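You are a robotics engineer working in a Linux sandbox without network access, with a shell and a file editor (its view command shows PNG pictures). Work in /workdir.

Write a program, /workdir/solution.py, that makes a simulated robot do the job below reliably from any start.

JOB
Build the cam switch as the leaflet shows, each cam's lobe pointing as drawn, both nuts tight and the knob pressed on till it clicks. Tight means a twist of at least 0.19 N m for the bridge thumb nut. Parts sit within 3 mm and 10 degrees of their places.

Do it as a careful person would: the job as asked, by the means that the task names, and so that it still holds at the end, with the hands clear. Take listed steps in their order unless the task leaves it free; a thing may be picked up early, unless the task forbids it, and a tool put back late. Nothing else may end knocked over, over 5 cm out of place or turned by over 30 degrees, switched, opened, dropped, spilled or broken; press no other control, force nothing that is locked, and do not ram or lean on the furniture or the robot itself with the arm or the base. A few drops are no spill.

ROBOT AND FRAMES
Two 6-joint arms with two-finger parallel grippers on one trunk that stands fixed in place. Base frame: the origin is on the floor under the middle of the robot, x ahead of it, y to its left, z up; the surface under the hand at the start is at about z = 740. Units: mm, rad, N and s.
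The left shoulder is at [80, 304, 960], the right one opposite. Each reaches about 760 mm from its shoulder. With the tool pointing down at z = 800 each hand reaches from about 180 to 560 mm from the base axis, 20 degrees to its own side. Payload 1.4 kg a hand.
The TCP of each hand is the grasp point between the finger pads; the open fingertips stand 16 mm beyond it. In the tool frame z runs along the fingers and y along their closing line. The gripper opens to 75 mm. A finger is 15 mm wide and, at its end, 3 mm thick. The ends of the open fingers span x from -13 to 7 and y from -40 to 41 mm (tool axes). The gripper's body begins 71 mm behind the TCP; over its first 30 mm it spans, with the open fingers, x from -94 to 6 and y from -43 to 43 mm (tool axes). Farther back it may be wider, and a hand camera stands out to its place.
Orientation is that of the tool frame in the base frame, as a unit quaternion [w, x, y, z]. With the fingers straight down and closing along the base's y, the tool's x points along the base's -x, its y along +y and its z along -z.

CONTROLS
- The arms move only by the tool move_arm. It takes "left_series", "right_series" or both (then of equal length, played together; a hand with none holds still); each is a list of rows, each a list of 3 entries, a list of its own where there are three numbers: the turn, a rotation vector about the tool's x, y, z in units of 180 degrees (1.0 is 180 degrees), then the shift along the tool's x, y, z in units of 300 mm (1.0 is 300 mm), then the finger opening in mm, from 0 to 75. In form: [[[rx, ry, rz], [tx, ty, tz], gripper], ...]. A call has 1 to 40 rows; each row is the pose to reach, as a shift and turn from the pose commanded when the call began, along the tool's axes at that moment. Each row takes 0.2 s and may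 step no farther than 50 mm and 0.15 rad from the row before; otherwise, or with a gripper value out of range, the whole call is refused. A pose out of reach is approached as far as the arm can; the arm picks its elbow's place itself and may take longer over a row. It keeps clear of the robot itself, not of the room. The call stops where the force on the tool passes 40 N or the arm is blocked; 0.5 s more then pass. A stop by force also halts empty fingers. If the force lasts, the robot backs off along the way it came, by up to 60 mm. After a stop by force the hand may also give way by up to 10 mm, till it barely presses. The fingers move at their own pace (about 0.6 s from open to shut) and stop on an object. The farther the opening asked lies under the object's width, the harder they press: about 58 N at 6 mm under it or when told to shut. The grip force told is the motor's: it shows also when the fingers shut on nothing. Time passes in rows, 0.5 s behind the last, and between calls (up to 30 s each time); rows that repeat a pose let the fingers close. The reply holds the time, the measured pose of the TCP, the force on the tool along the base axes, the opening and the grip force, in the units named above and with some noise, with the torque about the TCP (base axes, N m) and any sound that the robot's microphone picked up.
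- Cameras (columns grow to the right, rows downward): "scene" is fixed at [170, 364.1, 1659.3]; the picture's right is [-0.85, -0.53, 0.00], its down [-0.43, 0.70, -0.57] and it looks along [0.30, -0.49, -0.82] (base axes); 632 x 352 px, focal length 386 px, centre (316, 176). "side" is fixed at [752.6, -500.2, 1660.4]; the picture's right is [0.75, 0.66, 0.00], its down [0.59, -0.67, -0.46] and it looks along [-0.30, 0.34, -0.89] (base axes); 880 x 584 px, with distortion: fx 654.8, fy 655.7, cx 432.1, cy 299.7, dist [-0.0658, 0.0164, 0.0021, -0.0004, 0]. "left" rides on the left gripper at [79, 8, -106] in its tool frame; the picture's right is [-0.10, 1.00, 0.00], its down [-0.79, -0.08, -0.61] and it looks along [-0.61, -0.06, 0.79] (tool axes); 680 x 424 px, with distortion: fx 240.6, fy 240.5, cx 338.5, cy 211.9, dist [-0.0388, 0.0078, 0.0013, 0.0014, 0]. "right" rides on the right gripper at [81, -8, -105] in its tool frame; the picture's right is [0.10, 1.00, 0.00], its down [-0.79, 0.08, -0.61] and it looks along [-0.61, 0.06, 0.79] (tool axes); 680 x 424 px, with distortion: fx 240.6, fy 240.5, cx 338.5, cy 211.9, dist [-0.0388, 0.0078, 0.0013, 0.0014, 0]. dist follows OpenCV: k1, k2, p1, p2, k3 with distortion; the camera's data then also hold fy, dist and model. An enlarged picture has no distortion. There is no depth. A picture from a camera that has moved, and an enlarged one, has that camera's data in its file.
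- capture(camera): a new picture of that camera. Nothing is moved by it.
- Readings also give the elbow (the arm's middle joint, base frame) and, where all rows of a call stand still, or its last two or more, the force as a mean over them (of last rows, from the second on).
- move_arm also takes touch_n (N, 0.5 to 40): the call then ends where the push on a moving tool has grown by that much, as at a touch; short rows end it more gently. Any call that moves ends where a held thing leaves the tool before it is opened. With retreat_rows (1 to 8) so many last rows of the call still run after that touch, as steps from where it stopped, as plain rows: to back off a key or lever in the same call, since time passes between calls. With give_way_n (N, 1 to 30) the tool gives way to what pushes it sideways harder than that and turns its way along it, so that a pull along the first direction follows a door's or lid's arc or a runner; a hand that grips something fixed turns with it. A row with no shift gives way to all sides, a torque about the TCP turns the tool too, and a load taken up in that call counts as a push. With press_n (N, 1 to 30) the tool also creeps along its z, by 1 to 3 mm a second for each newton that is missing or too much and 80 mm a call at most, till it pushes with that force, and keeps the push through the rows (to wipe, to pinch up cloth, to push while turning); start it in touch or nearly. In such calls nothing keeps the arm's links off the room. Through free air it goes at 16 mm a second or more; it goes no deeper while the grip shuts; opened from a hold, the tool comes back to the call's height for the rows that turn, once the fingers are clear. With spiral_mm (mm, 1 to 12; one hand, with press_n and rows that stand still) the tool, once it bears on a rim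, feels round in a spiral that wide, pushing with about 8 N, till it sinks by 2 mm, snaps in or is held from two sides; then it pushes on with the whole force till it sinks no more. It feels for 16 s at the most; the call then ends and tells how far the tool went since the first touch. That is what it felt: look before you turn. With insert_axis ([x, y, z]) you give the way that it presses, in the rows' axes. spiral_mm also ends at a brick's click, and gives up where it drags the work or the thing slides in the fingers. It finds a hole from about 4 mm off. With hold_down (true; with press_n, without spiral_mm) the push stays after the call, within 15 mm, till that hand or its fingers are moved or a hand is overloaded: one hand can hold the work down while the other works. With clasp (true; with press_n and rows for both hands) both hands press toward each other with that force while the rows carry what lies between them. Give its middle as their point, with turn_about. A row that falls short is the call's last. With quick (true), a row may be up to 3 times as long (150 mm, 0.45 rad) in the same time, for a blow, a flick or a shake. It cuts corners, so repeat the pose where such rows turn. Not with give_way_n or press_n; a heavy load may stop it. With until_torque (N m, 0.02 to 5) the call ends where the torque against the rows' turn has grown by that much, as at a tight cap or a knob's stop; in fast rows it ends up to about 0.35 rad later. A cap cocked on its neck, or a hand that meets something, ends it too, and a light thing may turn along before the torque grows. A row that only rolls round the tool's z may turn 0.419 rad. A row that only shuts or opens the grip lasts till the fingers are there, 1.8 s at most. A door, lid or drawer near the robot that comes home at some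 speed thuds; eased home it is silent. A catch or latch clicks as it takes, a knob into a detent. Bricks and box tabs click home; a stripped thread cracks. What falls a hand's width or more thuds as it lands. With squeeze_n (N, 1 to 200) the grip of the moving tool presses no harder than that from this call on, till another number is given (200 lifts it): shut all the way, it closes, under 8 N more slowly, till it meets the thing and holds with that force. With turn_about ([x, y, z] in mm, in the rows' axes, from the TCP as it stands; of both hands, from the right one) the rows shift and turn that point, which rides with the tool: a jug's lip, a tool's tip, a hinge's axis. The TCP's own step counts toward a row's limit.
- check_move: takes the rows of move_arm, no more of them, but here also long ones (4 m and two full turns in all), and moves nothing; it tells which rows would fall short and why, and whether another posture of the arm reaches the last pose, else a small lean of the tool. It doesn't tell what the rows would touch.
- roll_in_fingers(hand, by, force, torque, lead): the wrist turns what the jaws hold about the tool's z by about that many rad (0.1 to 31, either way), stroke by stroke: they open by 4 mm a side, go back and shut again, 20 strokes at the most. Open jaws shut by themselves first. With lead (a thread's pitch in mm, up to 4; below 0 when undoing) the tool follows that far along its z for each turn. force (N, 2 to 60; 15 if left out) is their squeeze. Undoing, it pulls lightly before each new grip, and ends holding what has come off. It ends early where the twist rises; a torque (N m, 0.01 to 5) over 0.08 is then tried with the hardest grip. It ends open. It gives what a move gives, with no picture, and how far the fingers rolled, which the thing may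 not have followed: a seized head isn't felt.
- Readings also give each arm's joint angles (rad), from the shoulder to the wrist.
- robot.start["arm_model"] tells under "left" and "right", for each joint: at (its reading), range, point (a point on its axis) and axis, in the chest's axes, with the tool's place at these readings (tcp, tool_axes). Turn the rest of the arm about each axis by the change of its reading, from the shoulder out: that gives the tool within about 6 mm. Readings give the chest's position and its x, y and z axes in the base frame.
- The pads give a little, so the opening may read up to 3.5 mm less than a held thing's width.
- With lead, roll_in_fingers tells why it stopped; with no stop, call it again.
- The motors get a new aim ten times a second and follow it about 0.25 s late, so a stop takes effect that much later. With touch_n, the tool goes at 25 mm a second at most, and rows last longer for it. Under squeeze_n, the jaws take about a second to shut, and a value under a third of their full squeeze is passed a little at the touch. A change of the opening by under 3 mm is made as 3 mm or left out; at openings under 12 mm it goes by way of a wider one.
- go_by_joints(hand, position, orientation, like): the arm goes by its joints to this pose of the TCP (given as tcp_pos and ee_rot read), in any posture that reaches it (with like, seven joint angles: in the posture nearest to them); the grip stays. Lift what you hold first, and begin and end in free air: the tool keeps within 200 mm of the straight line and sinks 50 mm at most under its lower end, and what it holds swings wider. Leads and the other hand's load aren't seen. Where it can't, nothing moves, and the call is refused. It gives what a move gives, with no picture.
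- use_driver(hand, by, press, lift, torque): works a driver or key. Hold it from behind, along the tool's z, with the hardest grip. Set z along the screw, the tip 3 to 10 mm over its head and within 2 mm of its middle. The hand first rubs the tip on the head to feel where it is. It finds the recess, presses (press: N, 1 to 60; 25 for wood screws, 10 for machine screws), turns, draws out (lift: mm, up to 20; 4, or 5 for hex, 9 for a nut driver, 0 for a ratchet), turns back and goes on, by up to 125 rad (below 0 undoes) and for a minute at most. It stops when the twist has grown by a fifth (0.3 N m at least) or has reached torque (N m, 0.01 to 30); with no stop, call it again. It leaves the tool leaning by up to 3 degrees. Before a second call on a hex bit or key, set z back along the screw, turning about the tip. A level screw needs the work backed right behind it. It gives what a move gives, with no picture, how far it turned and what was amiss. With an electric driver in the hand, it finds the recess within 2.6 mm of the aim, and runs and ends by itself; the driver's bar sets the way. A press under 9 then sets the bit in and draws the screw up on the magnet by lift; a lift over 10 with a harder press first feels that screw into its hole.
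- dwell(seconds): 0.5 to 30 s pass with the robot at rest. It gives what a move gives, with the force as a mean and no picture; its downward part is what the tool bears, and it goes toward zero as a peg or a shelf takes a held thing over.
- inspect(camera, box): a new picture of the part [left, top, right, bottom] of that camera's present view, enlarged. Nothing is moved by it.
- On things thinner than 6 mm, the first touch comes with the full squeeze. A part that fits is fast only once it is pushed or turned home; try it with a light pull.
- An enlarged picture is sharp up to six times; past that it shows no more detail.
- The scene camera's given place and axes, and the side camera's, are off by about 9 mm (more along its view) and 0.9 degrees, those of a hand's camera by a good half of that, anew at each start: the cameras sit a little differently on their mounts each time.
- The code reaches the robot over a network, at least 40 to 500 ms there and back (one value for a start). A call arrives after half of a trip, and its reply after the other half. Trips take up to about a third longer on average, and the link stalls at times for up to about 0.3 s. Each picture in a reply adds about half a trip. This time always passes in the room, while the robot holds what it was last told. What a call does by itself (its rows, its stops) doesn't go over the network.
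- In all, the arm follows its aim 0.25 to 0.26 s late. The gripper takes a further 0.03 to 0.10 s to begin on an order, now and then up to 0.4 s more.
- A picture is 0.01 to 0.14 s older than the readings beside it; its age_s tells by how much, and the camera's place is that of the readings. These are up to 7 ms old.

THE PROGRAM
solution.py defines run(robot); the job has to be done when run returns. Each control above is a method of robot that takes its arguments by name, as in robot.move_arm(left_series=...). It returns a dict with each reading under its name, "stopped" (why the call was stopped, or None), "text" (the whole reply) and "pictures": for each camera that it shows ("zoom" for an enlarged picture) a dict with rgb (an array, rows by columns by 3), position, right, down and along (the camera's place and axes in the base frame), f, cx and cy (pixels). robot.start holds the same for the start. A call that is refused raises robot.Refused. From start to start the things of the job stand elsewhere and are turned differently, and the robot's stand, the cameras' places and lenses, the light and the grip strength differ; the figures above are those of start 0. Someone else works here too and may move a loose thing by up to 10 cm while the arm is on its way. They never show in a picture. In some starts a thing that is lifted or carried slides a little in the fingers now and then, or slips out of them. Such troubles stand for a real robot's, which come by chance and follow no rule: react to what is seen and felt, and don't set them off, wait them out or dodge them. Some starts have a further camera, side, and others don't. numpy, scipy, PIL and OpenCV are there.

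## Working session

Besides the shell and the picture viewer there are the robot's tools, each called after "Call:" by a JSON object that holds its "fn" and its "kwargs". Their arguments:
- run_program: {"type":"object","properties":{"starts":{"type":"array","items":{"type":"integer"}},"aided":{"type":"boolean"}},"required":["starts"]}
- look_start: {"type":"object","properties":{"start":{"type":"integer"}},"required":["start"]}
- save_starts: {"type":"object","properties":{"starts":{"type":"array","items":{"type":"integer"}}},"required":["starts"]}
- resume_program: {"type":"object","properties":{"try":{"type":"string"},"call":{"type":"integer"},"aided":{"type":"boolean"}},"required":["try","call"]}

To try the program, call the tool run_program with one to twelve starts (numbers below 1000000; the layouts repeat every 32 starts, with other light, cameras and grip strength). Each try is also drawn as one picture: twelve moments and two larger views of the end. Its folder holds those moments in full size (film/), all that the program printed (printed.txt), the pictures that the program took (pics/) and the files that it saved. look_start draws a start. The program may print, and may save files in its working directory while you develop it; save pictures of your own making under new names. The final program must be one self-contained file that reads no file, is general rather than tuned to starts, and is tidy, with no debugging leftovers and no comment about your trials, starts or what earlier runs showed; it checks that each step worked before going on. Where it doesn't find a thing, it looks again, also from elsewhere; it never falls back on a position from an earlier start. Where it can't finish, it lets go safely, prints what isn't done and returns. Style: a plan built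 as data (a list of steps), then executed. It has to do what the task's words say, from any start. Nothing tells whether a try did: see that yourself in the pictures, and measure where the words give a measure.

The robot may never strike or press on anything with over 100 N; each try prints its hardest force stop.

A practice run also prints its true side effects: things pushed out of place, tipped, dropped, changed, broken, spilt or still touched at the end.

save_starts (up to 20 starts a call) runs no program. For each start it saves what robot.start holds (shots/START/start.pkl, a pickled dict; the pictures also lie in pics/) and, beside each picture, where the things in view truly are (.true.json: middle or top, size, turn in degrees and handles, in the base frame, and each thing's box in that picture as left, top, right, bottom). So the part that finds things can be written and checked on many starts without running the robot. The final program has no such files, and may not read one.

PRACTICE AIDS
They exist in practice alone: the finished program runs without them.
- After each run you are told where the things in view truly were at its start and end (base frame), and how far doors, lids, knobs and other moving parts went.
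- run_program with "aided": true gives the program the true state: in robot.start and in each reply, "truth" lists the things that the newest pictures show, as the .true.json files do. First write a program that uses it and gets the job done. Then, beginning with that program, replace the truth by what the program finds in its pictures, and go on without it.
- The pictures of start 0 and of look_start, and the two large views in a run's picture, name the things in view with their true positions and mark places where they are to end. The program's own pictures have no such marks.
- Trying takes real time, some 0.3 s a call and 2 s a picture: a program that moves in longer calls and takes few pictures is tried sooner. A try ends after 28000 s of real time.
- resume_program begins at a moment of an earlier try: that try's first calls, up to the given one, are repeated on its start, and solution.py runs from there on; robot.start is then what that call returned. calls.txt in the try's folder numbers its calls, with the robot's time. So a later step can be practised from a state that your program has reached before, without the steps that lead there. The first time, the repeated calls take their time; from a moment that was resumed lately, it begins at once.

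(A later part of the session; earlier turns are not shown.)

Call:
{"fn": "run_program", "kwargs": {"starts": [148,180,212,122,107,109,113,99,121,102,114,100]}}

```text
start 148: the program ran to its end; ended at 1788 s after 971 calls; force stops 0; side effects: none; picture: runs/038_start148/film.png
truly, at the start (base frame, mm): cam switch base middle [486.0, -36.0, 789.0], turned -88.0 degrees; fibre barrier middle [550.0, 283.0, 757.0], turned -90.0 degrees; lever switch middle [466.0, 343.0, 745.0], turned 142.0 degrees; red cam middle [477.0, -173.0, 756.0], turned 0.0 degrees; fibre barrier middle [550.0, 231.0, 757.0], turned -90.0 degrees; lever switch middle [606.0, 299.0, 753.0], turned -44.0 degrees; yellow cam middle [531.0, -287.0, 756.0], turned 59.0 degrees; fibre barrier middle [550.0, 179.0, 757.0], turned -90.0 degrees; lever switch middle [426.0, 265.0, 749.0], turned 9.0 degrees; blue cam middle [463.0, -341.0, 752.0], turned 44.0 degrees; fibre barrier middle [550.0, 127.0, 757.0], turned -90.0 degrees; lever switch middle [480.0, 128.0, 753.0], turned -90.0 degrees; white cam middle [546.0, -220.0, 756.0], turned -148.0 degrees; switch bridge middle [660.0, -340.0, 744.0], turned 70.0 degrees; bridge thumb nut middle [673.0, 265.0, 747.0], turned -22.0 degrees; bridge thumb nut middle [643.0, 179.0, 751.0], turned 115.0 degrees
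truly, at the end (base frame, mm): cam switch base middle [486.0, -35.0, 789.0], turned -88.0 degrees; fibre barrier middle [486.0, -18.0, 774.0], turned 91.0 degrees; lever switch middle [486.0, -17.0, 766.0], turned -88.0 degrees; red cam middle [490.0, -48.0, 764.0], turned 2.0 degrees; fibre barrier middle [486.0, -18.0, 758.0], turned -88.0 degrees; lever switch middle [486.0, -17.0, 797.0], turned -88.0 degrees; yellow cam middle [483.0, -48.0, 779.0], turned -178.0 degrees; fibre barrier middle [485.0, -18.0, 804.0], turned -89.0 degrees; lever switch middle [486.0, -17.0, 812.0], turned -88.0 degrees; blue cam middle [487.0, -52.0, 794.0], turned -88.0 degrees; fibre barrier middle [486.0, -18.0, 789.0], turned -88.0 degrees; lever switch middle [486.0, -16.0, 781.0], turned -88.0 degrees; white cam middle [483.0, -48.0, 810.0], turned -177.0 degrees; switch bridge middle [486.0, -35.0, 823.0], turned -88.0 degrees; bridge thumb nut middle [484.0, 21.0, 834.0], turned -124.0 degrees; bridge thumb nut middle [488.0, -91.0, 834.0], turned 22.0 degrees
The thumb nut holds against 0.47 N m.
The thumb nut holds against 0.39 N m.
The knob has clicked home.
The cam switch is built.
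real 6374 cpu 177 MB 280

start 180: the program ran to its end; ended at 1681 s after 878 calls; force stops 0; side effects: none; picture: runs/038_start180/film.png
truly, at the start (base frame, mm): cam switch base middle [486.0, -36.0, 789.0], turned -88.0 degrees; fibre barrier middle [550.0, 283.0, 757.0], turned -90.0 degrees; lever switch middle [466.0, 343.0, 745.0], turned 142.0 degrees; red cam middle [477.0, -173.0, 756.0], turned 0.0 degrees; fibre barrier middle [550.0, 231.0, 757.0], turned -90.0 degrees; lever switch middle [606.0, 299.0, 753.0], turned -44.0 degrees; yellow cam middle [531.0, -287.0, 756.0], turned 59.0 degrees; fibre barrier middle [550.0, 179.0, 757.0], turned -90.0 degrees; lever switch middle [426.0, 265.0, 749.0], turned 9.0 degrees; blue cam middle [463.0, -341.0, 752.0], turned 44.0 degrees; fibre barrier middle [550.0, 127.0, 757.0], turned -90.0 degrees; lever switch middle [480.0, 128.0, 753.0], turned -90.0 degrees; white cam middle [546.0, -220.0, 756.0], turned -148.0 degrees; switch bridge middle [660.0, -340.0, 744.0], turned 70.0 degrees; bridge thumb nut middle [673.0, 265.0, 747.0], turned -22.0 degrees; bridge thumb nut middle [643.0, 179.0, 751.0], turned 115.0 degrees
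truly, at the end (base frame, mm): cam switch base middle [486.0, -35.0, 789.0], turned -88.0 degrees; fibre barrier middle [485.0, -18.0, 804.0], turned -88.0 degrees; lever switch middle [485.0, -17.0, 766.0], turned -88.0 degrees; red cam middle [489.0, -48.0, 764.0], turned 3.0 degrees; fibre barrier middle [485.0, -18.0, 758.0], turned -90.0 degrees; lever switch middle [485.0, -17.0, 797.0], turned -89.0 degrees; yellow cam middle [483.0, -49.0, 779.0], turned -178.0 degrees; fibre barrier middle [485.0, -18.0, 774.0], turned -89.0 degrees; lever switch middle [485.0, -16.0, 812.0], turned -88.0 degrees; blue cam middle [487.0, -52.0, 794.0], turned -88.0 degrees; fibre barrier middle [485.0, -18.0, 789.0], turned -88.0 degrees; lever switch middle [485.0, -17.0, 781.0], turned -88.0 degrees; white cam middle [483.0, -49.0, 810.0], turned -177.0 degrees; switch bridge middle [485.0, -35.0, 823.0], turned -88.0 degrees; bridge thumb nut middle [484.0, 21.0, 834.0], turned -123.0 degrees; bridge thumb nut middle [488.0, -91.0, 834.0], turned 25.0 degrees
The thumb nut holds against 0.45 N m.
The thumb nut holds against 0.48 N m.
The knob has clicked home.
The cam switch is built.
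real 5517 cpu 160 MB 277

start 212: the program ran to its end; ended at 1618 s after 845 calls; force stops 0; side effects: none; picture: runs/038_start212/film.png
truly, at the start (base frame, mm): cam switch base middle [486.0, -36.0, 789.0], turned -88.0 degrees; fibre barrier middle [550.0, 283.0, 757.0], turned -90.0 degrees; lever switch middle [466.0, 343.0, 745.0], turned 142.0 degrees; red cam middle [477.0, -173.0, 756.0], turned 0.0 degrees; fibre barrier middle [550.0, 231.0, 757.0], turned -90.0 degrees; lever switch middle [606.0, 299.0, 753.0], turned -44.0 degrees; yellow cam middle [531.0, -287.0, 756.0], turned 59.0 degrees; fibre barrier middle [550.0, 179.0, 757.0], turned -90.0 degrees; lever switch middle [426.0, 265.0, 749.0], turned 9.0 degrees; blue cam middle [463.0, -341.0, 752.0], turned 44.0 degrees; fibre barrier middle [550.0, 127.0, 757.0], turned -90.0 degrees; lever switch middle [480.0, 128.0, 753.0], turned -90.0 degrees; white cam middle [546.0, -220.0, 756.0], turned -148.0 degrees; switch bridge middle [660.0, -340.0, 744.0], turned 70.0 degrees; bridge thumb nut middle [673.0, 265.0, 747.0], turned -22.0 degrees; bridge thumb nut middle [643.0, 179.0, 751.0], turned 115.0 degrees
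truly, at the end (base frame, mm): cam switch base middle [486.0, -35.0, 789.0], turned -88.0 degrees; fibre barrier middle [485.0, -18.0, 804.0], turned 91.0 degrees; lever switch middle [485.0, -17.0, 781.0], turned -88.0 degrees; red cam middle [489.0, -48.0, 764.0], turned 2.0 degrees; fibre barrier middle [485.0, -18.0, 789.0], turned -88.0 degrees; lever switch middle [485.0, -17.0, 812.0], turned -88.0 degrees; yellow cam middle [482.0, -49.0, 779.0], turned -178.0 degrees; fibre barrier middle [485.0, -18.0, 774.0], turned -88.0 degrees; lever switch middle [485.0, -17.0, 766.0], turned -87.0 degrees; blue cam middle [486.0, -52.0, 794.0], turned -88.0 degrees; fibre barrier middle [485.0, -19.0, 758.0], turned -88.0 degrees; lever switch middle [485.0, -17.0, 797.0], turned -88.0 degrees; white cam middle [483.0, -49.0, 810.0], turned -178.0 degrees; switch bridge middle [485.0, -35.0, 823.0], turned -88.0 degrees; bridge thumb nut middle [484.0, 21.0, 834.0], turned -119.0 degrees; bridge thumb nut middle [488.0, -91.0, 834.0], turned 23.0 degrees
Trying again: the base is not where it was.
Trying again: the yellow cam is no longer where it was seen.
Trying again: the base is not where it was.
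The thumb nut holds against 0.43 N m.
The thumb nut holds against 0.42 N m.
The knob has clicked home.
The cam switch is built.
real 5438 cpu 168 MB 277

start 122: the program ran to its end; ended at 1810 s after 1016 calls; force stops 0; side effects: none; picture: runs/038_start122/film.png
truly, at the start (base frame, mm): cam switch base middle [519.0, 108.0, 789.0], turned -94.0 degrees; fibre barrier middle [550.0, 383.0, 757.0], turned -90.0 degrees; lever switch middle [643.0, 294.0, 750.0], turned -29.0 degrees; red cam middle [477.0, -73.0, 756.0], turned 0.0 degrees; fibre barrier middle [550.0, 331.0, 757.0], turned -90.0 degrees; lever switch middle [609.0, 445.0, 745.0], turned -100.0 degrees; yellow cam middle [535.0, -277.0, 748.0], turned 55.0 degrees; fibre barrier middle [550.0, 279.0, 757.0], turned -90.0 degrees; lever switch middle [504.0, 286.0, 753.0], turned 17.0 degrees; blue cam middle [558.0, -191.0, 756.0], turned 156.0 degrees; fibre barrier middle [550.0, 227.0, 757.0], turned -90.0 degrees; lever switch middle [437.0, 287.0, 753.0], turned -20.0 degrees; white cam middle [548.0, -94.0, 756.0], turned 33.0 degrees; switch bridge middle [647.0, -222.0, 750.0], turned -66.0 degrees; bridge thumb nut middle [444.0, 455.0, 747.0], turned 146.0 degrees; bridge thumb nut middle [620.0, 232.0, 755.0], turned -39.0 degrees
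truly, at the end (base frame, mm): cam switch base middle [518.0, 108.0, 789.0], turned -94.0 degrees; fibre barrier middle [519.0, 125.0, 758.0], turned 85.0 degrees; lever switch middle [519.0, 126.0, 812.0], turned -94.0 degrees; red cam middle [521.0, 95.0, 764.0], turned -4.0 degrees; fibre barrier middle [519.0, 125.0, 804.0], turned -94.0 degrees; lever switch middle [520.0, 127.0, 797.0], turned -95.0 degrees; yellow cam middle [514.0, 96.0, 779.0], turned 176.0 degrees; fibre barrier middle [520.0, 125.0, 774.0], turned -95.0 degrees; lever switch middle [520.0, 127.0, 781.0], turned -94.0 degrees; blue cam middle [517.0, 92.0, 794.0], turned -94.0 degrees; fibre barrier middle [520.0, 125.0, 789.0], turned -95.0 degrees; lever switch middle [520.0, 127.0, 766.0], turned -95.0 degrees; white cam middle [514.0, 96.0, 810.0], turned 176.0 degrees; switch bridge middle [518.0, 109.0, 823.0], turned -94.0 degrees; bridge thumb nut middle [522.0, 164.0, 834.0], turned 53.0 degrees; bridge thumb nut middle [514.0, 52.0, 834.0], turned -100.0 degrees
Trying again: the switch cannot be made out in the hand.
Trying again: the left arm was stopped on its way.
The thumb nut holds against 0.49 N m.
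The thumb nut holds against 0.37 N m.
The knob has clicked home.
The cam switch is built.
real 6378 cpu 159 MB 277

start 107: the program ran to its end; ended at 1946 s after 943 calls; force stops 0; side effects: none; picture: runs/038_start107/film.png
truly, at the start (base frame, mm): cam switch base middle [507.0, -37.0, 789.0], turned -82.0 degrees; fibre barrier middle [550.0, 283.0, 757.0], turned -90.0 degrees; lever switch middle [606.0, 321.0, 749.0], turned -77.0 degrees; red cam middle [423.0, -210.0, 752.0], turned -123.0 degrees; fibre barrier middle [550.0, 231.0, 757.0], turned -90.0 degrees; lever switch middle [436.0, 349.0, 745.0], turned 171.0 degrees; yellow cam middle [584.0, -377.0, 748.0], turned 24.0 degrees; fibre barrier middle [550.0, 179.0, 757.0], turned -90.0 degrees; lever switch middle [480.0, 180.0, 753.0], turned -90.0 degrees; blue cam middle [508.0, -295.0, 756.0], turned 0.0 degrees; fibre barrier middle [550.0, 127.0, 757.0], turned -90.0 degrees; lever switch middle [480.0, 128.0, 753.0], turned -90.0 degrees; white cam middle [574.0, -197.0, 756.0], turned -71.0 degrees; switch bridge middle [639.0, -239.0, 751.0], turned 78.0 degrees; bridge thumb nut middle [551.0, 348.0, 747.0], turned -139.0 degrees; bridge thumb nut middle [644.0, 111.0, 749.0], turned 29.0 degrees
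truly, at the end (base frame, mm): cam switch base middle [506.0, -37.0, 789.0], turned -83.0 degrees; fibre barrier middle [504.0, -21.0, 774.0], turned -83.0 degrees; lever switch middle [503.0, -19.0, 812.0], turned -83.0 degrees; red cam middle [511.0, -50.0, 764.0], turned 7.0 degrees; fibre barrier middle [504.0, -20.0, 758.0], turned -82.0 degrees; lever switch middle [504.0, -19.0, 766.0], turned -84.0 degrees; yellow cam middle [504.0, -50.0, 779.0], turned -173.0 degrees; fibre barrier middle [504.0, -20.0, 789.0], turned -83.0 degrees; lever switch middle [504.0, -19.0, 781.0], turned -83.0 degrees; blue cam middle [508.0, -54.0, 794.0], turned -83.0 degrees; fibre barrier middle [504.0, -20.0, 804.0], turned -83.0 degrees; lever switch middle [504.0, -19.0, 797.0], turned -83.0 degrees; white cam middle [504.0, -50.0, 810.0], turned -172.0 degrees; switch bridge middle [506.0, -37.0, 823.0], turned -83.0 degrees; bridge thumb nut middle [499.0, 18.0, 834.0], turned 138.0 degrees; bridge thumb nut middle [513.0, -93.0, 834.0], turned 179.0 degrees
Trying again: the switch is no longer where it was seen.
Trying again: the bridge cannot be made out in the hand.
The thumb nut holds against 0.37 N m.
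The thumb nut holds against 0.39 N m.
The knob has clicked home.
The cam switch is built.
real 6434 cpu 151 MB 278

start 109: the program ran to its end; ended at 1809 s after 1003 calls; force stops 0; side effects: none; picture: runs/038_start109/film.png
truly, at the start (base frame, mm): cam switch base middle [502.0, 87.0, 789.0], turned -107.0 degrees; fibre barrier middle [550.0, 383.0, 757.0], turned -90.0 degrees; lever switch middle [492.0, 320.0, 753.0], turned -104.0 degrees; red cam middle [435.0, -104.0, 756.0], turned 153.0 degrees; fibre barrier middle [550.0, 331.0, 757.0], turned -90.0 degrees; lever switch middle [668.0, 422.0, 745.0], turned 89.0 degrees; yellow cam middle [460.0, -277.0, 748.0], turned 111.0 degrees; fibre barrier middle [550.0, 279.0, 757.0], turned -90.0 degrees; lever switch middle [428.0, 316.0, 751.0], turned 59.0 degrees; blue cam middle [518.0, -132.0, 756.0], turned 154.0 degrees; fibre barrier middle [550.0, 227.0, 757.0], turned -90.0 degrees; lever switch middle [480.0, 229.0, 753.0], turned -90.0 degrees; white cam middle [541.0, -73.0, 756.0], turned 0.0 degrees; switch bridge middle [638.0, -197.0, 751.0], turned -79.0 degrees; bridge thumb nut middle [613.0, 444.0, 747.0], turned -85.0 degrees; bridge thumb nut middle [631.0, 202.0, 755.0], turned -72.0 degrees
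truly, at the end (base frame, mm): cam switch base middle [500.0, 88.0, 789.0], turned -108.0 degrees; fibre barrier middle [506.0, 104.0, 804.0], turned 72.0 degrees; lever switch middle [506.0, 105.0, 797.0], turned -107.0 degrees; red cam middle [499.0, 75.0, 764.0], turned -18.0 degrees; fibre barrier middle [505.0, 104.0, 774.0], turned 72.0 degrees; lever switch middle [506.0, 105.0, 812.0], turned -108.0 degrees; yellow cam middle [493.0, 77.0, 779.0], turned 162.0 degrees; fibre barrier middle [505.0, 104.0, 789.0], turned -107.0 degrees; lever switch middle [506.0, 105.0, 766.0], turned -107.0 degrees; blue cam middle [495.0, 72.0, 794.0], turned -108.0 degrees; fibre barrier middle [506.0, 104.0, 758.0], turned -106.0 degrees; lever switch middle [506.0, 105.0, 781.0], turned -108.0 degrees; white cam middle [493.0, 77.0, 810.0], turned 162.0 degrees; switch bridge middle [500.0, 88.0, 823.0], turned -108.0 degrees; bridge thumb nut middle [518.0, 141.0, 834.0], turned -177.0 degrees; bridge thumb nut middle [483.0, 35.0, 834.0], turned -163.0 degrees
Trying again: the white cam is no longer where it was seen.
Trying again: the left arm was stopped on its way.
Trying again: the left arm was stopped on its way.
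The thumb nut holds against 0.43 N m.
The thumb nut holds against 0.37 N m.
The knob has clicked home.
The cam switch is built.
real 6504 cpu 156 MB 278

start 113: the program ran to its end; ended at 981 s after 483 calls; force stops 2, the hardest at 40 N; side effects: none; picture: runs/038_start113/film.png
truly, at the start (base frame, mm): cam switch base middle [525.0, 39.0, 789.0], turned -113.0 degrees; fibre barrier middle [550.0, 333.0, 757.0], turned -90.0 degrees; lever switch middle [654.0, 280.0, 745.0], turned 7.0 degrees; red cam middle [429.0, -168.0, 754.0], turned 156.0 degrees; fibre barrier middle [550.0, 281.0, 757.0], turned -90.0 degrees; lever switch middle [584.0, 386.0, 745.0], turned -93.0 degrees; yellow cam middle [435.0, -225.0, 756.0], turned -162.0 degrees; fibre barrier middle [550.0, 229.0, 757.0], turned -90.0 degrees; lever switch middle [429.0, 259.0, 750.0], turned -14.0 degrees; blue cam middle [492.0, -276.0, 756.0], turned -94.0 degrees; fibre barrier middle [550.0, 177.0, 757.0], turned -90.0 degrees; lever switch middle [480.0, 178.0, 753.0], turned -90.0 degrees; white cam middle [635.0, -97.0, 756.0], turned 96.0 degrees; switch bridge middle [640.0, -204.0, 751.0], turned 104.0 degrees; bridge thumb nut middle [437.0, 352.0, 755.0], turned -115.0 degrees; bridge thumb nut middle [628.0, 193.0, 755.0], turned -61.0 degrees
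truly, at the end (base frame, mm): cam switch base middle [323.0, -20.0, 789.0], turned -92.0 degrees; fibre barrier middle [550.0, 333.0, 757.0], turned -90.0 degrees; lever switch middle [654.0, 280.0, 745.0], turned 7.0 degrees; red cam middle [359.0, -170.0, 748.0], turned -92.0 degrees; fibre barrier middle [550.0, 281.0, 757.0], turned -90.0 degrees; lever switch middle [584.0, 386.0, 745.0], turned -93.0 degrees; yellow cam middle [425.0, -234.0, 752.0], turned -165.0 degrees; fibre barrier middle [550.0, 229.0, 757.0], turned -90.0 degrees; lever switch middle [429.0, 259.0, 750.0], turned -14.0 degrees; blue cam middle [495.0, -284.0, 756.0], turned -91.0 degrees; fibre barrier middle [324.0, -4.0, 758.0], turned -92.0 degrees; lever switch middle [324.0, -2.0, 766.0], turned -92.0 degrees; white cam middle [636.0, -98.0, 753.0], turned 96.0 degrees; switch bridge middle [642.0, -206.0, 751.0], turned 105.0 degrees; bridge thumb nut middle [437.0, 352.0, 755.0], turned -115.0 degrees; bridge thumb nut middle [628.0, 193.0, 755.0], turned -61.0 degrees
Trying again: the red cam cannot be made out in the hand.
Trying again: the right arm was stopped on its way.
Trying again: the red cam is no longer where it was seen.
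Trying again: the red cam is no longer where it was seen.
Trying again: the red cam is no longer where it was seen.
Trying again: the red cam cannot be made out in the hand.
Trying again: the right arm was stopped on its way.
Trying again: the red cam cannot be made out in the hand.
Trying again: the red cam is no longer where it was seen.
Trying again: the red cam cannot be made out in the hand.
Trying again: the red cam is no longer where it was seen.
Trying again: the red cam cannot be made out in the hand.
Trying again: the left arm was stopped on its way.
Trying again: the red cam is no longer where it was seen.
Trying again: the red cam is no longer where it was seen.
Trying again: the base is not where it was.
Trying again: the right camera does not find the base.
Trying again: the right camera does not find the base.
Trying again: the right camera does not find the base.
Trying again: the right camera does not find the base.
Trying again: the right camera does not find the base.
Trying again: the right camera does not find the base.
Trying again: the right camera does not find the base.
Stopped: the red cam could not be fitted. Not done: red cam, barrier, switch, yellow cam, barrier, switch, blue cam, barrier, switch, white cam, bridge, thumb nut, thumb nut, knob
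real 2836 cpu 245 MB 178

start 99: the program ran to its end; ended at 1814 s after 957 calls; force stops 0; side effects: none; picture: runs/038_start99/film.png
truly, at the start (base frame, mm): cam switch base middle [542.0, 85.0, 789.0], turned -77.0 degrees; fibre barrier middle [550.0, 383.0, 757.0], turned -90.0 degrees; lever switch middle [623.0, 393.0, 753.0], turned 128.0 degrees; red cam middle [438.0, -101.0, 756.0], turned 148.0 degrees; fibre barrier middle [550.0, 331.0, 757.0], turned -90.0 degrees; lever switch middle [480.0, 332.0, 753.0], turned -90.0 degrees; yellow cam middle [543.0, -239.0, 753.0], turned -64.0 degrees; fibre barrier middle [550.0, 279.0, 757.0], turned -90.0 degrees; lever switch middle [627.0, 262.0, 753.0], turned 12.0 degrees; blue cam middle [478.0, -262.0, 748.0], turned -86.0 degrees; fibre barrier middle [550.0, 227.0, 757.0], turned -90.0 degrees; lever switch middle [429.0, 343.0, 751.0], turned 139.0 degrees; white cam middle [541.0, -73.0, 756.0], turned 0.0 degrees; switch bridge middle [625.0, -146.0, 752.0], turned 95.0 degrees; bridge thumb nut middle [601.0, 445.0, 747.0], turned 1.0 degrees; bridge thumb nut middle [644.0, 199.0, 749.0], turned 89.0 degrees
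truly, at the end (base frame, mm): cam switch base middle [542.0, 85.0, 789.0], turned -77.0 degrees; fibre barrier middle [538.0, 102.0, 804.0], turned 104.0 degrees; lever switch middle [537.0, 103.0, 797.0], turned -78.0 degrees; red cam middle [548.0, 73.0, 764.0], turned 13.0 degrees; fibre barrier middle [538.0, 102.0, 789.0], turned 103.0 degrees; lever switch middle [537.0, 103.0, 781.0], turned -76.0 degrees; yellow cam middle [541.0, 72.0, 779.0], turned -167.0 degrees; fibre barrier middle [538.0, 102.0, 774.0], turned -76.0 degrees; lever switch middle [537.0, 103.0, 812.0], turned -77.0 degrees; blue cam middle [545.0, 69.0, 794.0], turned -77.0 degrees; fibre barrier middle [538.0, 102.0, 758.0], turned -77.0 degrees; lever switch middle [537.0, 103.0, 766.0], turned -76.0 degrees; white cam middle [541.0, 72.0, 810.0], turned -168.0 degrees; switch bridge middle [541.0, 85.0, 823.0], turned -76.0 degrees; bridge thumb nut middle [529.0, 140.0, 834.0], turned -92.0 degrees; bridge thumb nut middle [554.0, 31.0, 834.0], turned 9.0 degrees
Trying again: the left arm was stopped on its way.
Trying again: the base is not where it was.
The thumb nut holds against 0.53 N m.
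The thumb nut holds against 0.41 N m.
The knob has clicked home.
The cam switch is built.
real 6104 cpu 155 MB 219

start 121: the program ran to its end; ended at 2809 s after 1314 calls; force stops 0; side effects: none; picture: runs/038_start121/film.png
truly, at the start (base frame, mm): cam switch base middle [479.0, -83.0, 789.0], turned -105.0 degrees; fibre barrier middle [550.0, 233.0, 757.0], turned -90.0 degrees; lever switch middle [604.0, 207.0, 753.0], turned 150.0 degrees; red cam middle [477.0, -223.0, 756.0], turned 0.0 degrees; fibre barrier middle [550.0, 181.0, 757.0], turned -90.0 degrees; lever switch middle [493.0, 145.0, 753.0], turned 60.0 degrees; yellow cam middle [468.0, -392.0, 752.0], turned 118.0 degrees; fibre barrier middle [550.0, 129.0, 757.0], turned -90.0 degrees; lever switch middle [430.0, 162.0, 751.0], turned -80.0 degrees; blue cam middle [637.0, -430.0, 748.0], turned 121.0 degrees; fibre barrier middle [550.0, 77.0, 757.0], turned -90.0 degrees; lever switch middle [501.0, 84.0, 753.0], turned 152.0 degrees; white cam middle [555.0, -278.0, 756.0], turned 109.0 degrees; switch bridge middle [603.0, -285.0, 752.0], turned -90.0 degrees; bridge thumb nut middle [620.0, 307.0, 747.0], turned 108.0 degrees; bridge thumb nut middle [607.0, 135.0, 755.0], turned -10.0 degrees
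truly, at the end (base frame, mm): cam switch base middle [479.0, -82.0, 789.0], turned -105.0 degrees; fibre barrier middle [484.0, -66.0, 789.0], turned -105.0 degrees; lever switch middle [484.0, -65.0, 781.0], turned -105.0 degrees; red cam middle [479.0, -95.0, 764.0], turned -14.0 degrees; fibre barrier middle [484.0, -66.0, 774.0], turned -105.0 degrees; lever switch middle [484.0, -65.0, 812.0], turned -105.0 degrees; yellow cam middle [472.0, -94.0, 779.0], turned 165.0 degrees; fibre barrier middle [484.0, -66.0, 804.0], turned -104.0 degrees; lever switch middle [484.0, -65.0, 797.0], turned -105.0 degrees; blue cam middle [475.0, -98.0, 794.0], turned -104.0 degrees; fibre barrier middle [483.0, -66.0, 758.0], turned 76.0 degrees; lever switch middle [484.0, -65.0, 766.0], turned -104.0 degrees; white cam middle [473.0, -94.0, 810.0], turned 165.0 degrees; switch bridge middle [479.0, -83.0, 823.0], turned -105.0 degrees; bridge thumb nut middle [465.0, -137.0, 834.0], turned 24.0 degrees; bridge thumb nut middle [493.0, -28.0, 834.0], turned -54.0 degrees
Trying again: the switch cannot be made out in the hand.
Trying again: there is no room to take the switch.
Trying again: the switch is no longer where it was seen.
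Trying again: no switch is found within reach.
Trying again: the fingers missed the switch.
Trying again: no switch is found within reach.
Trying again: the switch is no longer where it was seen.
Trying again: the switch cannot be made out in the hand.
Trying again: the right arm was stopped on its way.
The thumb nut holds against 0.43 N m.
The thumb nut holds against 0.37 N m.
The knob has clicked home.
The cam switch is built.
real 8778 cpu 537 MB 238

start 102: the program ran to its end; ended at 1725 s after 938 calls; force stops 0; side effects: none; picture: runs/038_start102/film.png
truly, at the start (base frame, mm): cam switch base middle [526.0, -85.0, 789.0], turned -68.0 degrees; fibre barrier middle [550.0, 233.0, 757.0], turned -90.0 degrees; lever switch middle [453.0, 303.0, 745.0], turned 77.0 degrees; red cam middle [435.0, -228.0, 756.0], turned -107.0 degrees; fibre barrier middle [550.0, 181.0, 757.0], turned -90.0 degrees; lever switch middle [525.0, 288.0, 745.0], turned 25.0 degrees; yellow cam middle [436.0, -405.0, 748.0], turned 173.0 degrees; fibre barrier middle [550.0, 129.0, 757.0], turned -90.0 degrees; lever switch middle [467.0, 132.0, 753.0], turned -79.0 degrees; blue cam middle [565.0, -425.0, 748.0], turned 137.0 degrees; fibre barrier middle [550.0, 77.0, 757.0], turned -90.0 degrees; lever switch middle [480.0, 78.0, 753.0], turned -90.0 degrees; white cam middle [526.0, -267.0, 756.0], turned 154.0 degrees; switch bridge middle [603.0, -285.0, 752.0], turned -90.0 degrees; bridge thumb nut middle [608.0, 241.0, 755.0], turned 55.0 degrees; bridge thumb nut middle [630.0, 86.0, 755.0], turned -43.0 degrees
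truly, at the end (base frame, mm): cam switch base middle [525.0, -86.0, 789.0], turned -70.0 degrees; fibre barrier middle [519.0, -70.0, 804.0], turned -70.0 degrees; lever switch middle [519.0, -69.0, 766.0], turned -69.0 degrees; red cam middle [533.0, -97.0, 764.0], turned 20.0 degrees; fibre barrier middle [520.0, -70.0, 789.0], turned -70.0 degrees; lever switch middle [518.0, -69.0, 812.0], turned -70.0 degrees; yellow cam middle [527.0, -99.0, 779.0], turned -159.0 degrees; fibre barrier middle [520.0, -70.0, 758.0], turned -68.0 degrees; lever switch middle [519.0, -69.0, 781.0], turned -70.0 degrees; blue cam middle [531.0, -102.0, 794.0], turned -68.0 degrees; fibre barrier middle [520.0, -70.0, 774.0], turned -70.0 degrees; lever switch middle [519.0, -69.0, 797.0], turned -70.0 degrees; white cam middle [527.0, -99.0, 810.0], turned -159.0 degrees; switch bridge middle [525.0, -86.0, 823.0], turned -70.0 degrees; bridge thumb nut middle [506.0, -34.0, 834.0], turned 12.0 degrees; bridge thumb nut middle [545.0, -139.0, 834.0], turned 103.0 degrees
Trying again: the blue cam is no longer where it was seen.
The thumb nut holds against 0.41 N m.
The thumb nut holds against 0.41 N m.
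The knob has clicked home.
The cam switch is built.
real 6368 cpu 150 MB 277

start 114: the program ran to its end; ended at 2171 s after 1314 calls; force stops 0; side effects: none; picture: runs/038_start114/film.png
truly, at the start (base frame, mm): cam switch base middle [544.0, -62.0, 789.0], turned -80.0 degrees; fibre barrier middle [550.0, 233.0, 757.0], turned -90.0 degrees; lever switch middle [563.0, 304.0, 745.0], turned 5.0 degrees; red cam middle [477.0, -223.0, 756.0], turned 0.0 degrees; fibre barrier middle [550.0, 181.0, 757.0], turned -90.0 degrees; lever switch middle [614.0, 244.0, 753.0], turned 90.0 degrees; yellow cam middle [673.0, -367.0, 748.0], turned -137.0 degrees; fibre barrier middle [550.0, 129.0, 757.0], turned -90.0 degrees; lever switch middle [430.0, 219.0, 750.0], turned -178.0 degrees; blue cam middle [521.0, -435.0, 748.0], turned 70.0 degrees; fibre barrier middle [550.0, 77.0, 757.0], turned -90.0 degrees; lever switch middle [495.0, 122.0, 753.0], turned -125.0 degrees; white cam middle [550.0, -270.0, 756.0], turned -42.0 degrees; switch bridge middle [603.0, -285.0, 752.0], turned -90.0 degrees; bridge thumb nut middle [499.0, 309.0, 747.0], turned -3.0 degrees; bridge thumb nut middle [626.0, 83.0, 755.0], turned -33.0 degrees
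truly, at the end (base frame, mm): cam switch base middle [543.0, -62.0, 789.0], turned -80.0 degrees; fibre barrier middle [541.0, -45.0, 758.0], turned -80.0 degrees; lever switch middle [540.0, -44.0, 797.0], turned -81.0 degrees; red cam middle [549.0, -74.0, 764.0], turned 9.0 degrees; fibre barrier middle [540.0, -45.0, 774.0], turned -79.0 degrees; lever switch middle [540.0, -44.0, 812.0], turned -80.0 degrees; yellow cam middle [542.0, -75.0, 779.0], turned -170.0 degrees; fibre barrier middle [541.0, -45.0, 789.0], turned -80.0 degrees; lever switch middle [540.0, -44.0, 766.0], turned -79.0 degrees; blue cam middle [546.0, -78.0, 794.0], turned -80.0 degrees; fibre barrier middle [540.0, -45.0, 804.0], turned -80.0 degrees; lever switch middle [540.0, -44.0, 781.0], turned -79.0 degrees; white cam middle [542.0, -75.0, 810.0], turned -170.0 degrees; switch bridge middle [543.0, -61.0, 823.0], turned -80.0 degrees; bridge thumb nut middle [534.0, -7.0, 834.0], turned -82.0 degrees; bridge thumb nut middle [553.0, -117.0, 834.0], turned 150.0 degrees
Trying again: the barrier does not go over its posts.
Trying again: the barrier does not go over its posts.
Trying again: the switch cannot be made out in the hand.
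Trying again: the switch is no longer where it was seen.
The thumb nut holds against 0.43 N m.
The thumb nut holds against 0.40 N m.
Trying again: the knob has slid in the fingers.
The knob has clicked home.
The cam switch is built.
real 8103 cpu 184 MB 281

start 100: the program ran to its end; ended at 2409 s after 1218 calls; force stops 0; side effects: none; picture: runs/038_start100/film.png
truly, at the start (base frame, mm): cam switch base middle [531.0, -4.0, 789.0], turned -83.0 degrees; fibre barrier middle [550.0, 283.0, 757.0], turned -90.0 degrees; lever switch middle [570.0, 330.0, 745.0], turned -40.0 degrees; red cam middle [532.0, -197.0, 756.0], turned -94.0 degrees; fibre barrier middle [550.0, 231.0, 757.0], turned -90.0 degrees; lever switch middle [504.0, 343.0, 745.0], turned -161.0 degrees; yellow cam middle [443.0, -286.0, 756.0], turned -80.0 degrees; fibre barrier middle [550.0, 179.0, 757.0], turned -90.0 degrees; lever switch middle [424.0, 287.0, 747.0], turned -180.0 degrees; blue cam middle [612.0, -254.0, 756.0], turned 153.0 degrees; fibre barrier middle [550.0, 127.0, 757.0], turned -90.0 degrees; lever switch middle [598.0, 129.0, 753.0], turned -56.0 degrees; white cam middle [584.0, -195.0, 756.0], turned -66.0 degrees; switch bridge middle [481.0, -364.0, 744.0], turned -8.0 degrees; bridge thumb nut middle [480.0, 242.0, 755.0], turned 92.0 degrees; bridge thumb nut middle [421.0, 231.0, 752.0], turned -96.0 degrees
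truly, at the end (base frame, mm): cam switch base middle [531.0, -4.0, 789.0], turned -84.0 degrees; fibre barrier middle [529.0, 13.0, 804.0], turned -83.0 degrees; lever switch middle [529.0, 14.0, 797.0], turned -84.0 degrees; red cam middle [536.0, -17.0, 764.0], turned 8.0 degrees; fibre barrier middle [529.0, 13.0, 789.0], turned -84.0 degrees; lever switch middle [529.0, 14.0, 781.0], turned -84.0 degrees; yellow cam middle [529.0, -17.0, 779.0], turned -173.0 degrees; fibre barrier middle [529.0, 13.0, 758.0], turned -83.0 degrees; lever switch middle [529.0, 14.0, 766.0], turned -83.0 degrees; blue cam middle [533.0, -20.0, 794.0], turned -86.0 degrees; fibre barrier middle [529.0, 13.0, 774.0], turned -84.0 degrees; lever switch middle [529.0, 14.0, 812.0], turned -84.0 degrees; white cam middle [529.0, -17.0, 810.0], turned -172.0 degrees; switch bridge middle [531.0, -3.0, 823.0], turned -84.0 degrees; bridge thumb nut middle [537.0, -60.0, 834.0], turned 84.0 degrees; bridge thumb nut middle [525.0, 52.0, 834.0], turned 76.0 degrees
Trying again: the barrier does not go over its posts.
Trying again: the barrier does not go over its posts.
Trying again: the switch is no longer where it was seen.
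The thumb nut holds against 0.36 N m.
The thumb nut holds against 0.44 N m.
The knob has clicked home.
The cam switch is built.
real 8116 cpu 179 MB 283
```

```bash
cd /workdir; grep -n "=== step 2" runs/038_start113/trace.txt; sed -n '/=== step 2/,$p' runs/038_start113/trace.txt | cut -c1-170 | head -150
```

```text
108:[124 182] === step 2 red cam
[124 182] === step 2 red cam
[128 193] spot red cam [ 425.77 -172.59  753.  ] 0.81 True
[128 193] fetch red cam right [4.51 4.34] [ 430.68 -172.11  745.14] 25.14 22.69 53.2
[130 200] again 0.83 [-1.12  1.33  2.16] [-3.29  2.69 -2.64]
[132 202] again 0.77 [-0.39 -0.38 -0.03] [-0.14 -0.4  -0.18]
[132 202]   lineup 0 1.92 [1.42 0.36 0.33 0.06] -9.18
[133 204]   lineup 1 1.55 [1.44 0.32 0.17 0.08] -9.28
[134 205]   lineup 2 0.11 [ 1.46 -0.03 -0.01  0.04] -9.38
[135 205] again 0.77 [0.05 0.47 0.02] [-0.   -0.06  0.05]
[135 205]   lineup 0 0.89 [ 1.44 -0.16 -0.16  0.13] -9.22
[136 208] sunk 9.25 [-0.37 -0.84  0.14]
[137 209] closed 35.6 55.8
[139 211]  grip 0.75 35.6 [ 0.12 -0.16  0.17] [-0.89  0.18  0.16]
[139 211] route 2 right inf 0.0 3.94
[141 219] down [-1.97  0.04 -0.74]
[143 223] fetch red cam right [3.19 1.94] [ 348.11 -168.2   740.  ] 0.0 30.0 53.2
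[145 232] again 0.82 [-8.84 -3.94 -0.8 ] [-1.13  0.17  0.2 ]
[147 234] again 0.69 [-0.42 -0.5   0.07] [0.3  0.45 0.51]
[147 234]   lineup 0 0.57 [ 1.29 -0.2   0.02 -0.55] -6.45
[148 237] sunk 6.45 [-0.66  0.63 -0.2 ]
[149 239] closed 35.6 55.6
[151 241]  grip 0.61 35.6 [ 0.11 -2.33  0.04] [-0.37 -0.   -0.57]
[151 241] route 2 right 1.85 6.71 4.06
[154 248]  base 0.74 [2.63 0.04 0.28] [ 0.19  0.25 -0.09]
[154 248]  grip 0.7 35.6 [ 0.01  0.06 -0.17] [-0.55 -0.32  0.01]
[154 248] gap 35.45 [-5.21  0.95] [2.2  2.28 0.03] 1.26
[157 251]  base 0.73 [-0.67 -0.44  0.34] [-0.02  0.06  0.09]
[157 251]  grip 0.66 35.6 [ 0.06  0.32 -0.05] [ 0.39 -0.18 -0.32]
[157 251] gap 9.02 [-2.17  1.7 ] [ 0.81  0.81 -0.57] 0.32
[157 251]   lineup 0 0.95 [ 0.95  0.24 -0.16 -0.59] -9.02
[160 254]  base 0.73 [-0.52  0.87  0.04] [ 0.01 -0.01  0.  ]
[160 254]  grip 0.69 35.6 [-0.14  0.26 -0.07] [0.15 0.38 0.24]
[160 254] entered [ 1.52 -0.79 -9.87] [-0.75 -0.66 -0.31]
[161 258] slide [-0.23  0.46 57.14] [-0.05  0.1   0.11]
[162 260] slide [-0.22 -0.13 43.56] [-0.01  0.21 -0.  ]
[163 262] slide [-0.   -0.01 29.49] [-0.2   0.06  0.15]
[164 264] slide [ 0.04 -0.95 14.71] [-0.17 -0.12  0.08]
[165 267] slide [ 0.15 -0.17 11.01] [-0.14 -0.   -0.03]
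[166 269] slide [-0.24 -0.54 11.1 ] [-0.14 -0.   -0.03]
[169 271]  base 0.71 [-0.94 -0.58  0.18] [-0.02  0.03 -0.02]
[169 271]  grip 0.66 35.6 [ 0.54  0.   -0.23] [-0.58 -2.43 -4.69]
[169 271]   lineup 0 1.51 [ 0.19  0.59 -1.16 -4.84] -1.82
[170 273]   lineup 1 1.12 [ 0.16  0.31 -0.3  -1.07] -1.54
[171 274]   lineup 2 0.85 [ 0.17  0.22 -0.11 -0.41] -1.66
[173 278] stall [-0.65  1.21 10.93] [ 3.46 -0.15 -0.53]
[174 280] slide [-0.4   2.97 12.1 ] [ 1.23 -0.32 -0.47]
[177 283]  base 0.73 [1.01 0.14 1.  ] [-1.49  0.02 -0.01]
[177 283]  grip 0.68 35.6 [-0.66 -2.29  1.23] [1.01 1.47 2.08]
[177 283]   lineup 0 3.32 [ 0.31 -0.84  0.07  1.88] -2.95
[178 285]   lineup 1 3.03 [ 0.27 -0.61 -0.35 -0.19] -2.55
[179 286]   lineup 2 2.92 [ 0.24 -0.6  -0.31 -0.16] -2.3
[181 289] stall [ 2.48 -0.39 11.04] [ 1.21 -0.18 -0.51]
[182 291] slide [ 2.68  0.2  11.53] [ 0.63 -0.94 -0.56]
[185 294]  base 0.73 [-0.23 -0.91 -1.01] [ 0.98 -0.03  0.14]
[185 294]  grip 0.67 35.6 [ 0.01 -0.27  0.06] [ 0.13 -0.05  0.66]
[185 294]   lineup 0 3.34 [ 0.31 -0.72 -0.3   0.09] -2.91
[186 296]   lineup 1 2.62 [ 0.29 -0.56 -0.24 -0.07] -2.73
[187 297]   lineup 2 2.55 [ 0.29 -0.55 -0.12 -0.09] -2.75
[189 300] stall [ 2.07 -0.46 11.79] [-0.21 -1.07 -0.63]
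[193 304]  base 0.72 [ 1.64  0.92 -0.18] [ 0.52 -0.02  0.18]
[193 304] SEAT 2 0.75 [-0.23 -1.39  2.03] [ 0.18 -0.1   1.36]
[198 311]  base 0.75 [-1.07  1.07 -0.19] [-0.01  0.02  0.06]
[202 315]  base 0.76 [-0.92 -1.26  0.37] [-0.58  0.01 -0.15]
[202 315]  grip 0.45 9.8 [ 4.    1.7  -3.39] [22.48  3.07 -6.18]
[202 315] TROUBLE the red cam cannot be made out in the hand
[202 315] route 2 right inf 59.0 4.06
[203 319] TROUBLE the right arm was stopped on its way
[203 319] route 2 right inf 57.49 4.52
[207 328] down [-2.79  0.57  0.8 ]
[209 332] fetch red cam left [2.4  3.57] [341.4   0.  740. ] 0.0 24.0 46.0
[212 342] again 0.09 [10.46 -3.2  15.89] [ -0.48  -3.4  -10.23]
[212 342] TROUBLE the red cam is no longer where it was seen
[216 352] spot red cam [475.29 -43.36 753.  ] 0.58 True
[216 352] fetch red cam right [ inf 5.01] [469.4  -39.27 761.94] 2.83 40.04 53.2
[218 360] again 0.46 [ 0.99  2.44 -0.12] [0.73 1.03 0.93]
[220 364] again 0.42 [-1.31  1.05  0.79] [-0.98 -0.46  0.95]
[220 364] TROUBLE the red cam is no longer where it was seen
[223 372] spot red cam [471.83 -40.92 753.  ] 0.56 True
[223 372] fetch red cam right [ inf 5.99] [469.13 -39.76 761.51] 2.41 40.29 53.2
[225 380] again 0.43 [-1.19 -4.01  4.51] [-0.42  1.24  1.06]
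[227 384] again 0.37 [ 1.29  1.72 -2.32] [-0.08 -1.91 -4.6 ]
[227 384] TROUBLE the red cam is no longer where it was seen
[230 392] spot red cam [473.33 -42.48 753.  ] 0.55 True
[230 392] fetch red cam right [inf 7.1] [469.09 -39.43 761.49] 2.48 40.28 53.2
[232 399] again 0.45 [1.53 1.96 0.5 ] [0.29 0.57 0.17]
[234 404] again 0.41 [-1.78 -4.17  1.55] [-1.54 -1.57 -5.21]
[234 404]   lineup 0 7.94 [0.32 0.49 1.76 6.24] -2.65
[235 407]   lineup 1 1.8 [ 0.33  0.08 -0.3   0.83] -2.68
[236 408]   lineup 2 2.08 [ 0.32  0.09  0.58 -0.34] -2.57
[238 409] again 0.4 [ 1.47  5.12 -1.54] [0.75 1.03 5.2 ]
[238 409]   lineup 0 10.94 [ 1.14 -1.21 -2.5  -5.91] -9.17
[239 412]   lineup 1 1.57 [ 1.15  0.5  -0.2  -1.23] -9.46
[240 414]   lineup 2 2.01 [1.15 0.35 0.27 0.55] -9.42
[242 415] again 0.43 [-2.08 -2.62  1.2 ] [-0.43  1.82 10.94]
[242 415]   lineup 0 8.85 [  0.48   3.58  -1.36 -15.08] -3.9
[243 418]   lineup 1 5.52 [ 0.47  1.16  1.06 -2.18] -3.83
[244 419]   lineup 2 1.16 [ 0.42 -0.24 -0.21  0.24] -3.39
[245 421] sunk 2.75 [ 0.85 -1.44  0.85]
[246 422] closed 9.8 55.3
[248 425]  grip 0.25 9.8 [3.68 3.57 5.96] [ 8.91 -9.54 10.39]
[248 425] TROUBLE the red cam cannot be made out in the hand
[248 425] route 2 right inf 46.44 4.89
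[249 428] TROUBLE the right arm was stopped on its way
[255 438] spot red cam [439.3  -66.09 753.  ] 0.6 True
[255 438] fetch red cam right [4.45 4.34] [436.65 -66.1  762.85] 4.48 27.2 53.2
[257 446] again 0.44 [-0.13  1.6  -0.61] [ 0.85 -0.79 -0.26]
[259 450] again 0.36 [ 0.63 -0.22 -0.36] [ 0.22  0.85 -1.37]
[259 450]   lineup 0 4.29 [ 1.42 -1.08  0.35  1.17] -10.66
[260 453]   lineup 1 3.23 [ 1.44  0.74 -0.05 -0.13] -10.92
[261 454]   lineup 2 2.93 [ 1.44 -0.64  0.   -0.11] -10.82
[263 456] again 0.39 [-0.54 -0.67  0.63] [-1.46 -0.46 -1.29]
[263 456]   lineup 0 1.69 [1.3  0.11 0.37 1.28] -9.82
[264 458]   lineup 1 0.54 [ 1.34 -0.05  0.09 -0.17] -10.09
[265 458] again 0.38 [-0.19  0.9  -0.56] [0.19 0.2  0.75]
[265 458]   lineup 0 1.56 [ 1.43 -0.17 -0.27 -0.87] -10.73
[266 462]   lineup 1 1.98 [1.45 0.27 0.37 0.71] -10.97
[267 463]   lineup 2 0.59 [ 1.46 -0.07 -0.15  0.04] -10.98
[268 465] sunk 10.82 [3.17 1.38 8.93]
[269 467] sunk 8.93 [3.57 1.48 9.03]
[270 470] sunk 9.03 [3.67 1.38 8.93]
[271 471] closed 10.1 55.7
[273 474]  grip 0.36 9.8 [ 3.35 -0.91  0.81] [ 2.61 -0.94 -2.17]
[273 474] TROUBLE the red cam cannot be made out in the hand
[273 474] route 2 right inf 45.03 4.54
[275 481] down [-23.84 -23.79  19.14]
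[277 484] fetch red cam left [3.38 3.59] [341.4   0.  740. ] 0.0 24.0 46.0
[280 494] again 0.32 [-5.73  5.11  4.97] [-4.36  4.9  -1.18]
[282 499] again 0.27 [ 3.63  2.39 -3.32] [ 1.9  -2.31 -7.42]
[282 499] TROUBLE the red cam is no longer where it was seen
[288 512] spot red cam [315.2  -27.66 753.  ] 0.58 True
[288 512] fetch red cam right [5.31 4.18] [314.49 -29.76 761.8 ] 1.18 30.35 53.2
[290 520] again 0.45 [ 3.    2.84 -2.93] [ 1.11 -0.86 -0.41]
[292 525] again 0.38 [-0.93 -0.8   0.48] [-1.47  0.23 -2.64]
[292 525]   lineup 0 1.83 [ 1.23 -0.64  0.57  2.74] -7.71
[293 528]   lineup 1 2.44 [1.29 0.5  0.13 0.33] -8.14
[294 529]   lineup 2 0.49 [ 1.25 -0.01 -0.07  0.34] -7.84
[295 529] again 0.4 [ 0.2   0.72 -0.34] [0.07 0.2  0.39]
[295 529]   lineup 0 1.42 [ 1.38 -0.29 -0.18 -0.08] -8.67
[296 533] sunk 8.19 [2.57 1.49 7.03]
[297 535] sunk 7.03 [3.06 0.96 6.82]
[298 538] sunk 6.82 [2.9  0.53 6.83]
[299 539] closed 10.0 55.4
[301 541]  grip 0.34 9.8 [ 2.69  1.05 -1.21] [3.92 0.73 2.58]
[301 541] TROUBLE the red cam cannot be made out in the hand
[301 541] route 2 right inf 45.7 4.55
[303 548] down [-21.69 -29.64  19.23]
[305 552] fetch red cam right [4.36 4.06] [341.4   0.  740. ] 0.0 30.0 53.2
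[309 558] again 0.29 [-12.96   1.97  13.69] [3.91 0.87 3.61]
[309 558] TROUBLE the red cam is no longer where it was seen
[314 569] spot red cam [318.59 -36.65 753.  ] 0.61 True
```

View /workdir/runs/038_start113/film.png

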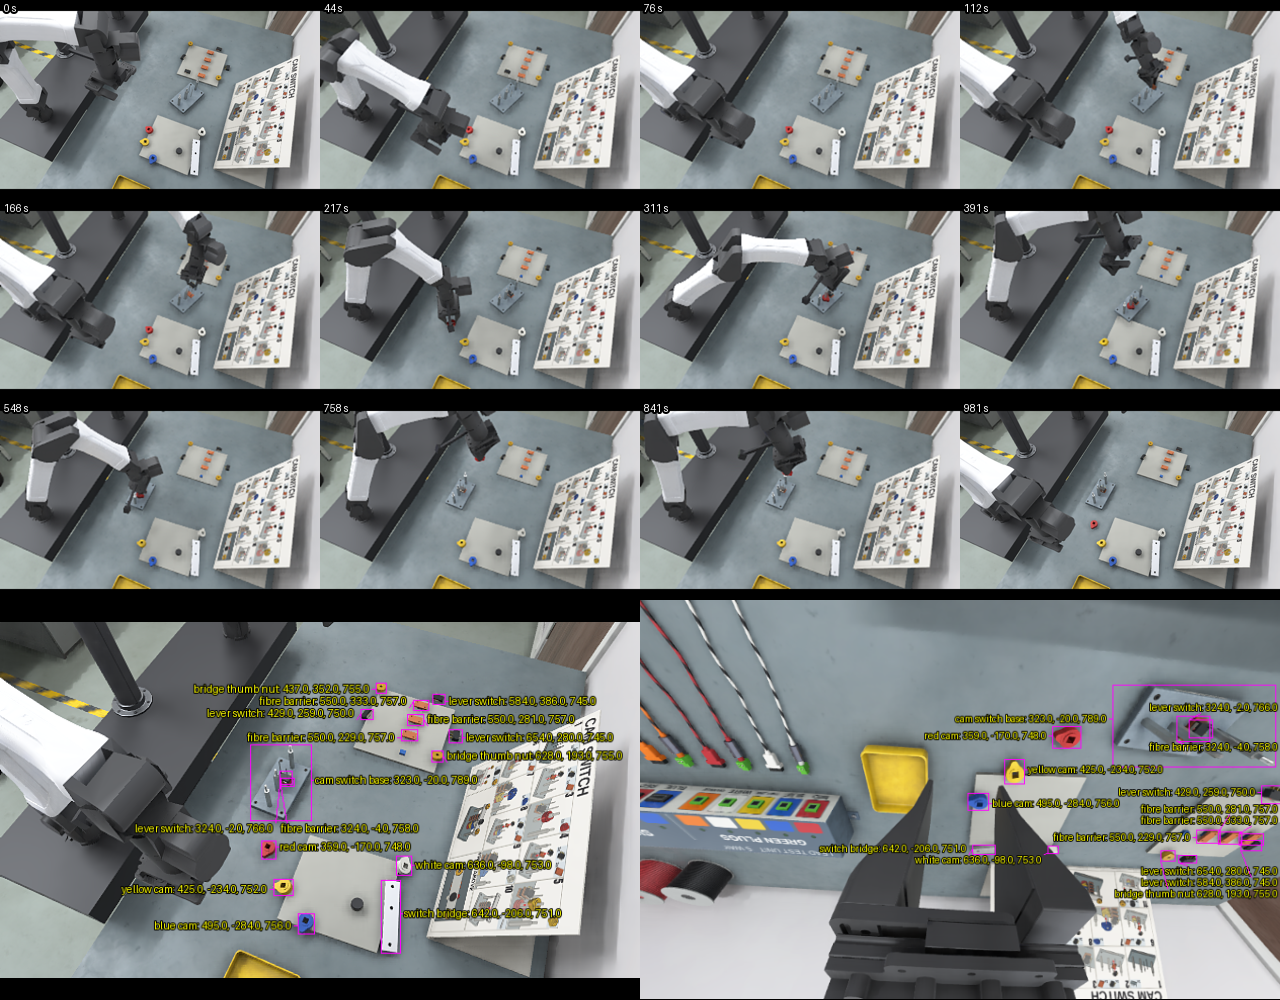

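```bash
cd /workdir/dev && cat f1.py; python3 f1.py 038_start113 168 176 184 192 193 197 198 201 202 | tail; sed -n 160,204p ../runs/038_start113/calls.txt | cut -c1-150
```

```text
# sheet of pictures by call number: f1.py RUN n1 n2 ...
from lg import *
st,L=load(sys.argv[1]); ns=list(map(int,sys.argv[2:]))
P=[(e[3]['n'],e) for e in L if e[1] in('inspect','capture')]
ims=[];lab=[]
for n in ns:
    k,e=min(P,key=lambda p:abs(p[0]-n)); ims.append(np.ascontiguousarray(pic(e)['rgb'][::-1,::-1,::-1])); lab.append(k)
sheet(ims,3 if len(ims)>4 else 2,0.75 if len(ims)>4 else 1,labels=lab)
160 255.0 s inspect
161 257.6 s move_arm
162 259.9 s move_arm
163 262.2 s move_arm
164 264.5 s move_arm
165 266.8 s move_arm
166 269.1 s move_arm
167 271.4 s move_arm
168 271.6 s inspect
169 271.9 s inspect
170 273.3 s move_arm
171 274.4 s move_arm
172 275.6 s move_arm
173 278.0 s move_arm
174 280.3 s move_arm
175 282.6 s move_arm
176 282.9 s inspect
177 283.1 s inspect
178 284.6 s move_arm
179 285.7 s move_arm
180 286.8 s move_arm
181 289.1 s move_arm
182 291.4 s move_arm
183 293.7 s move_arm
184 293.9 s inspect
185 294.2 s inspect
186 295.7 s move_arm
187 296.8 s move_arm
188 297.9 s move_arm
189 300.2 s move_arm
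190 301.5 s move_arm
191 304.0 s move_arm
192 304.1 s inspect
193 304.4 s inspect
194 307.5 s move_arm
195 308.4 s go_by_joints
196 310.8 s move_arm
197 311.0 s inspect
198 311.2 s inspect
199 314.0 s move_arm
200 315.3 s move_arm
201 315.5 s inspect
202 315.7 s inspect
203 318.6 s move_arm
204 321.2 s move_arm
```

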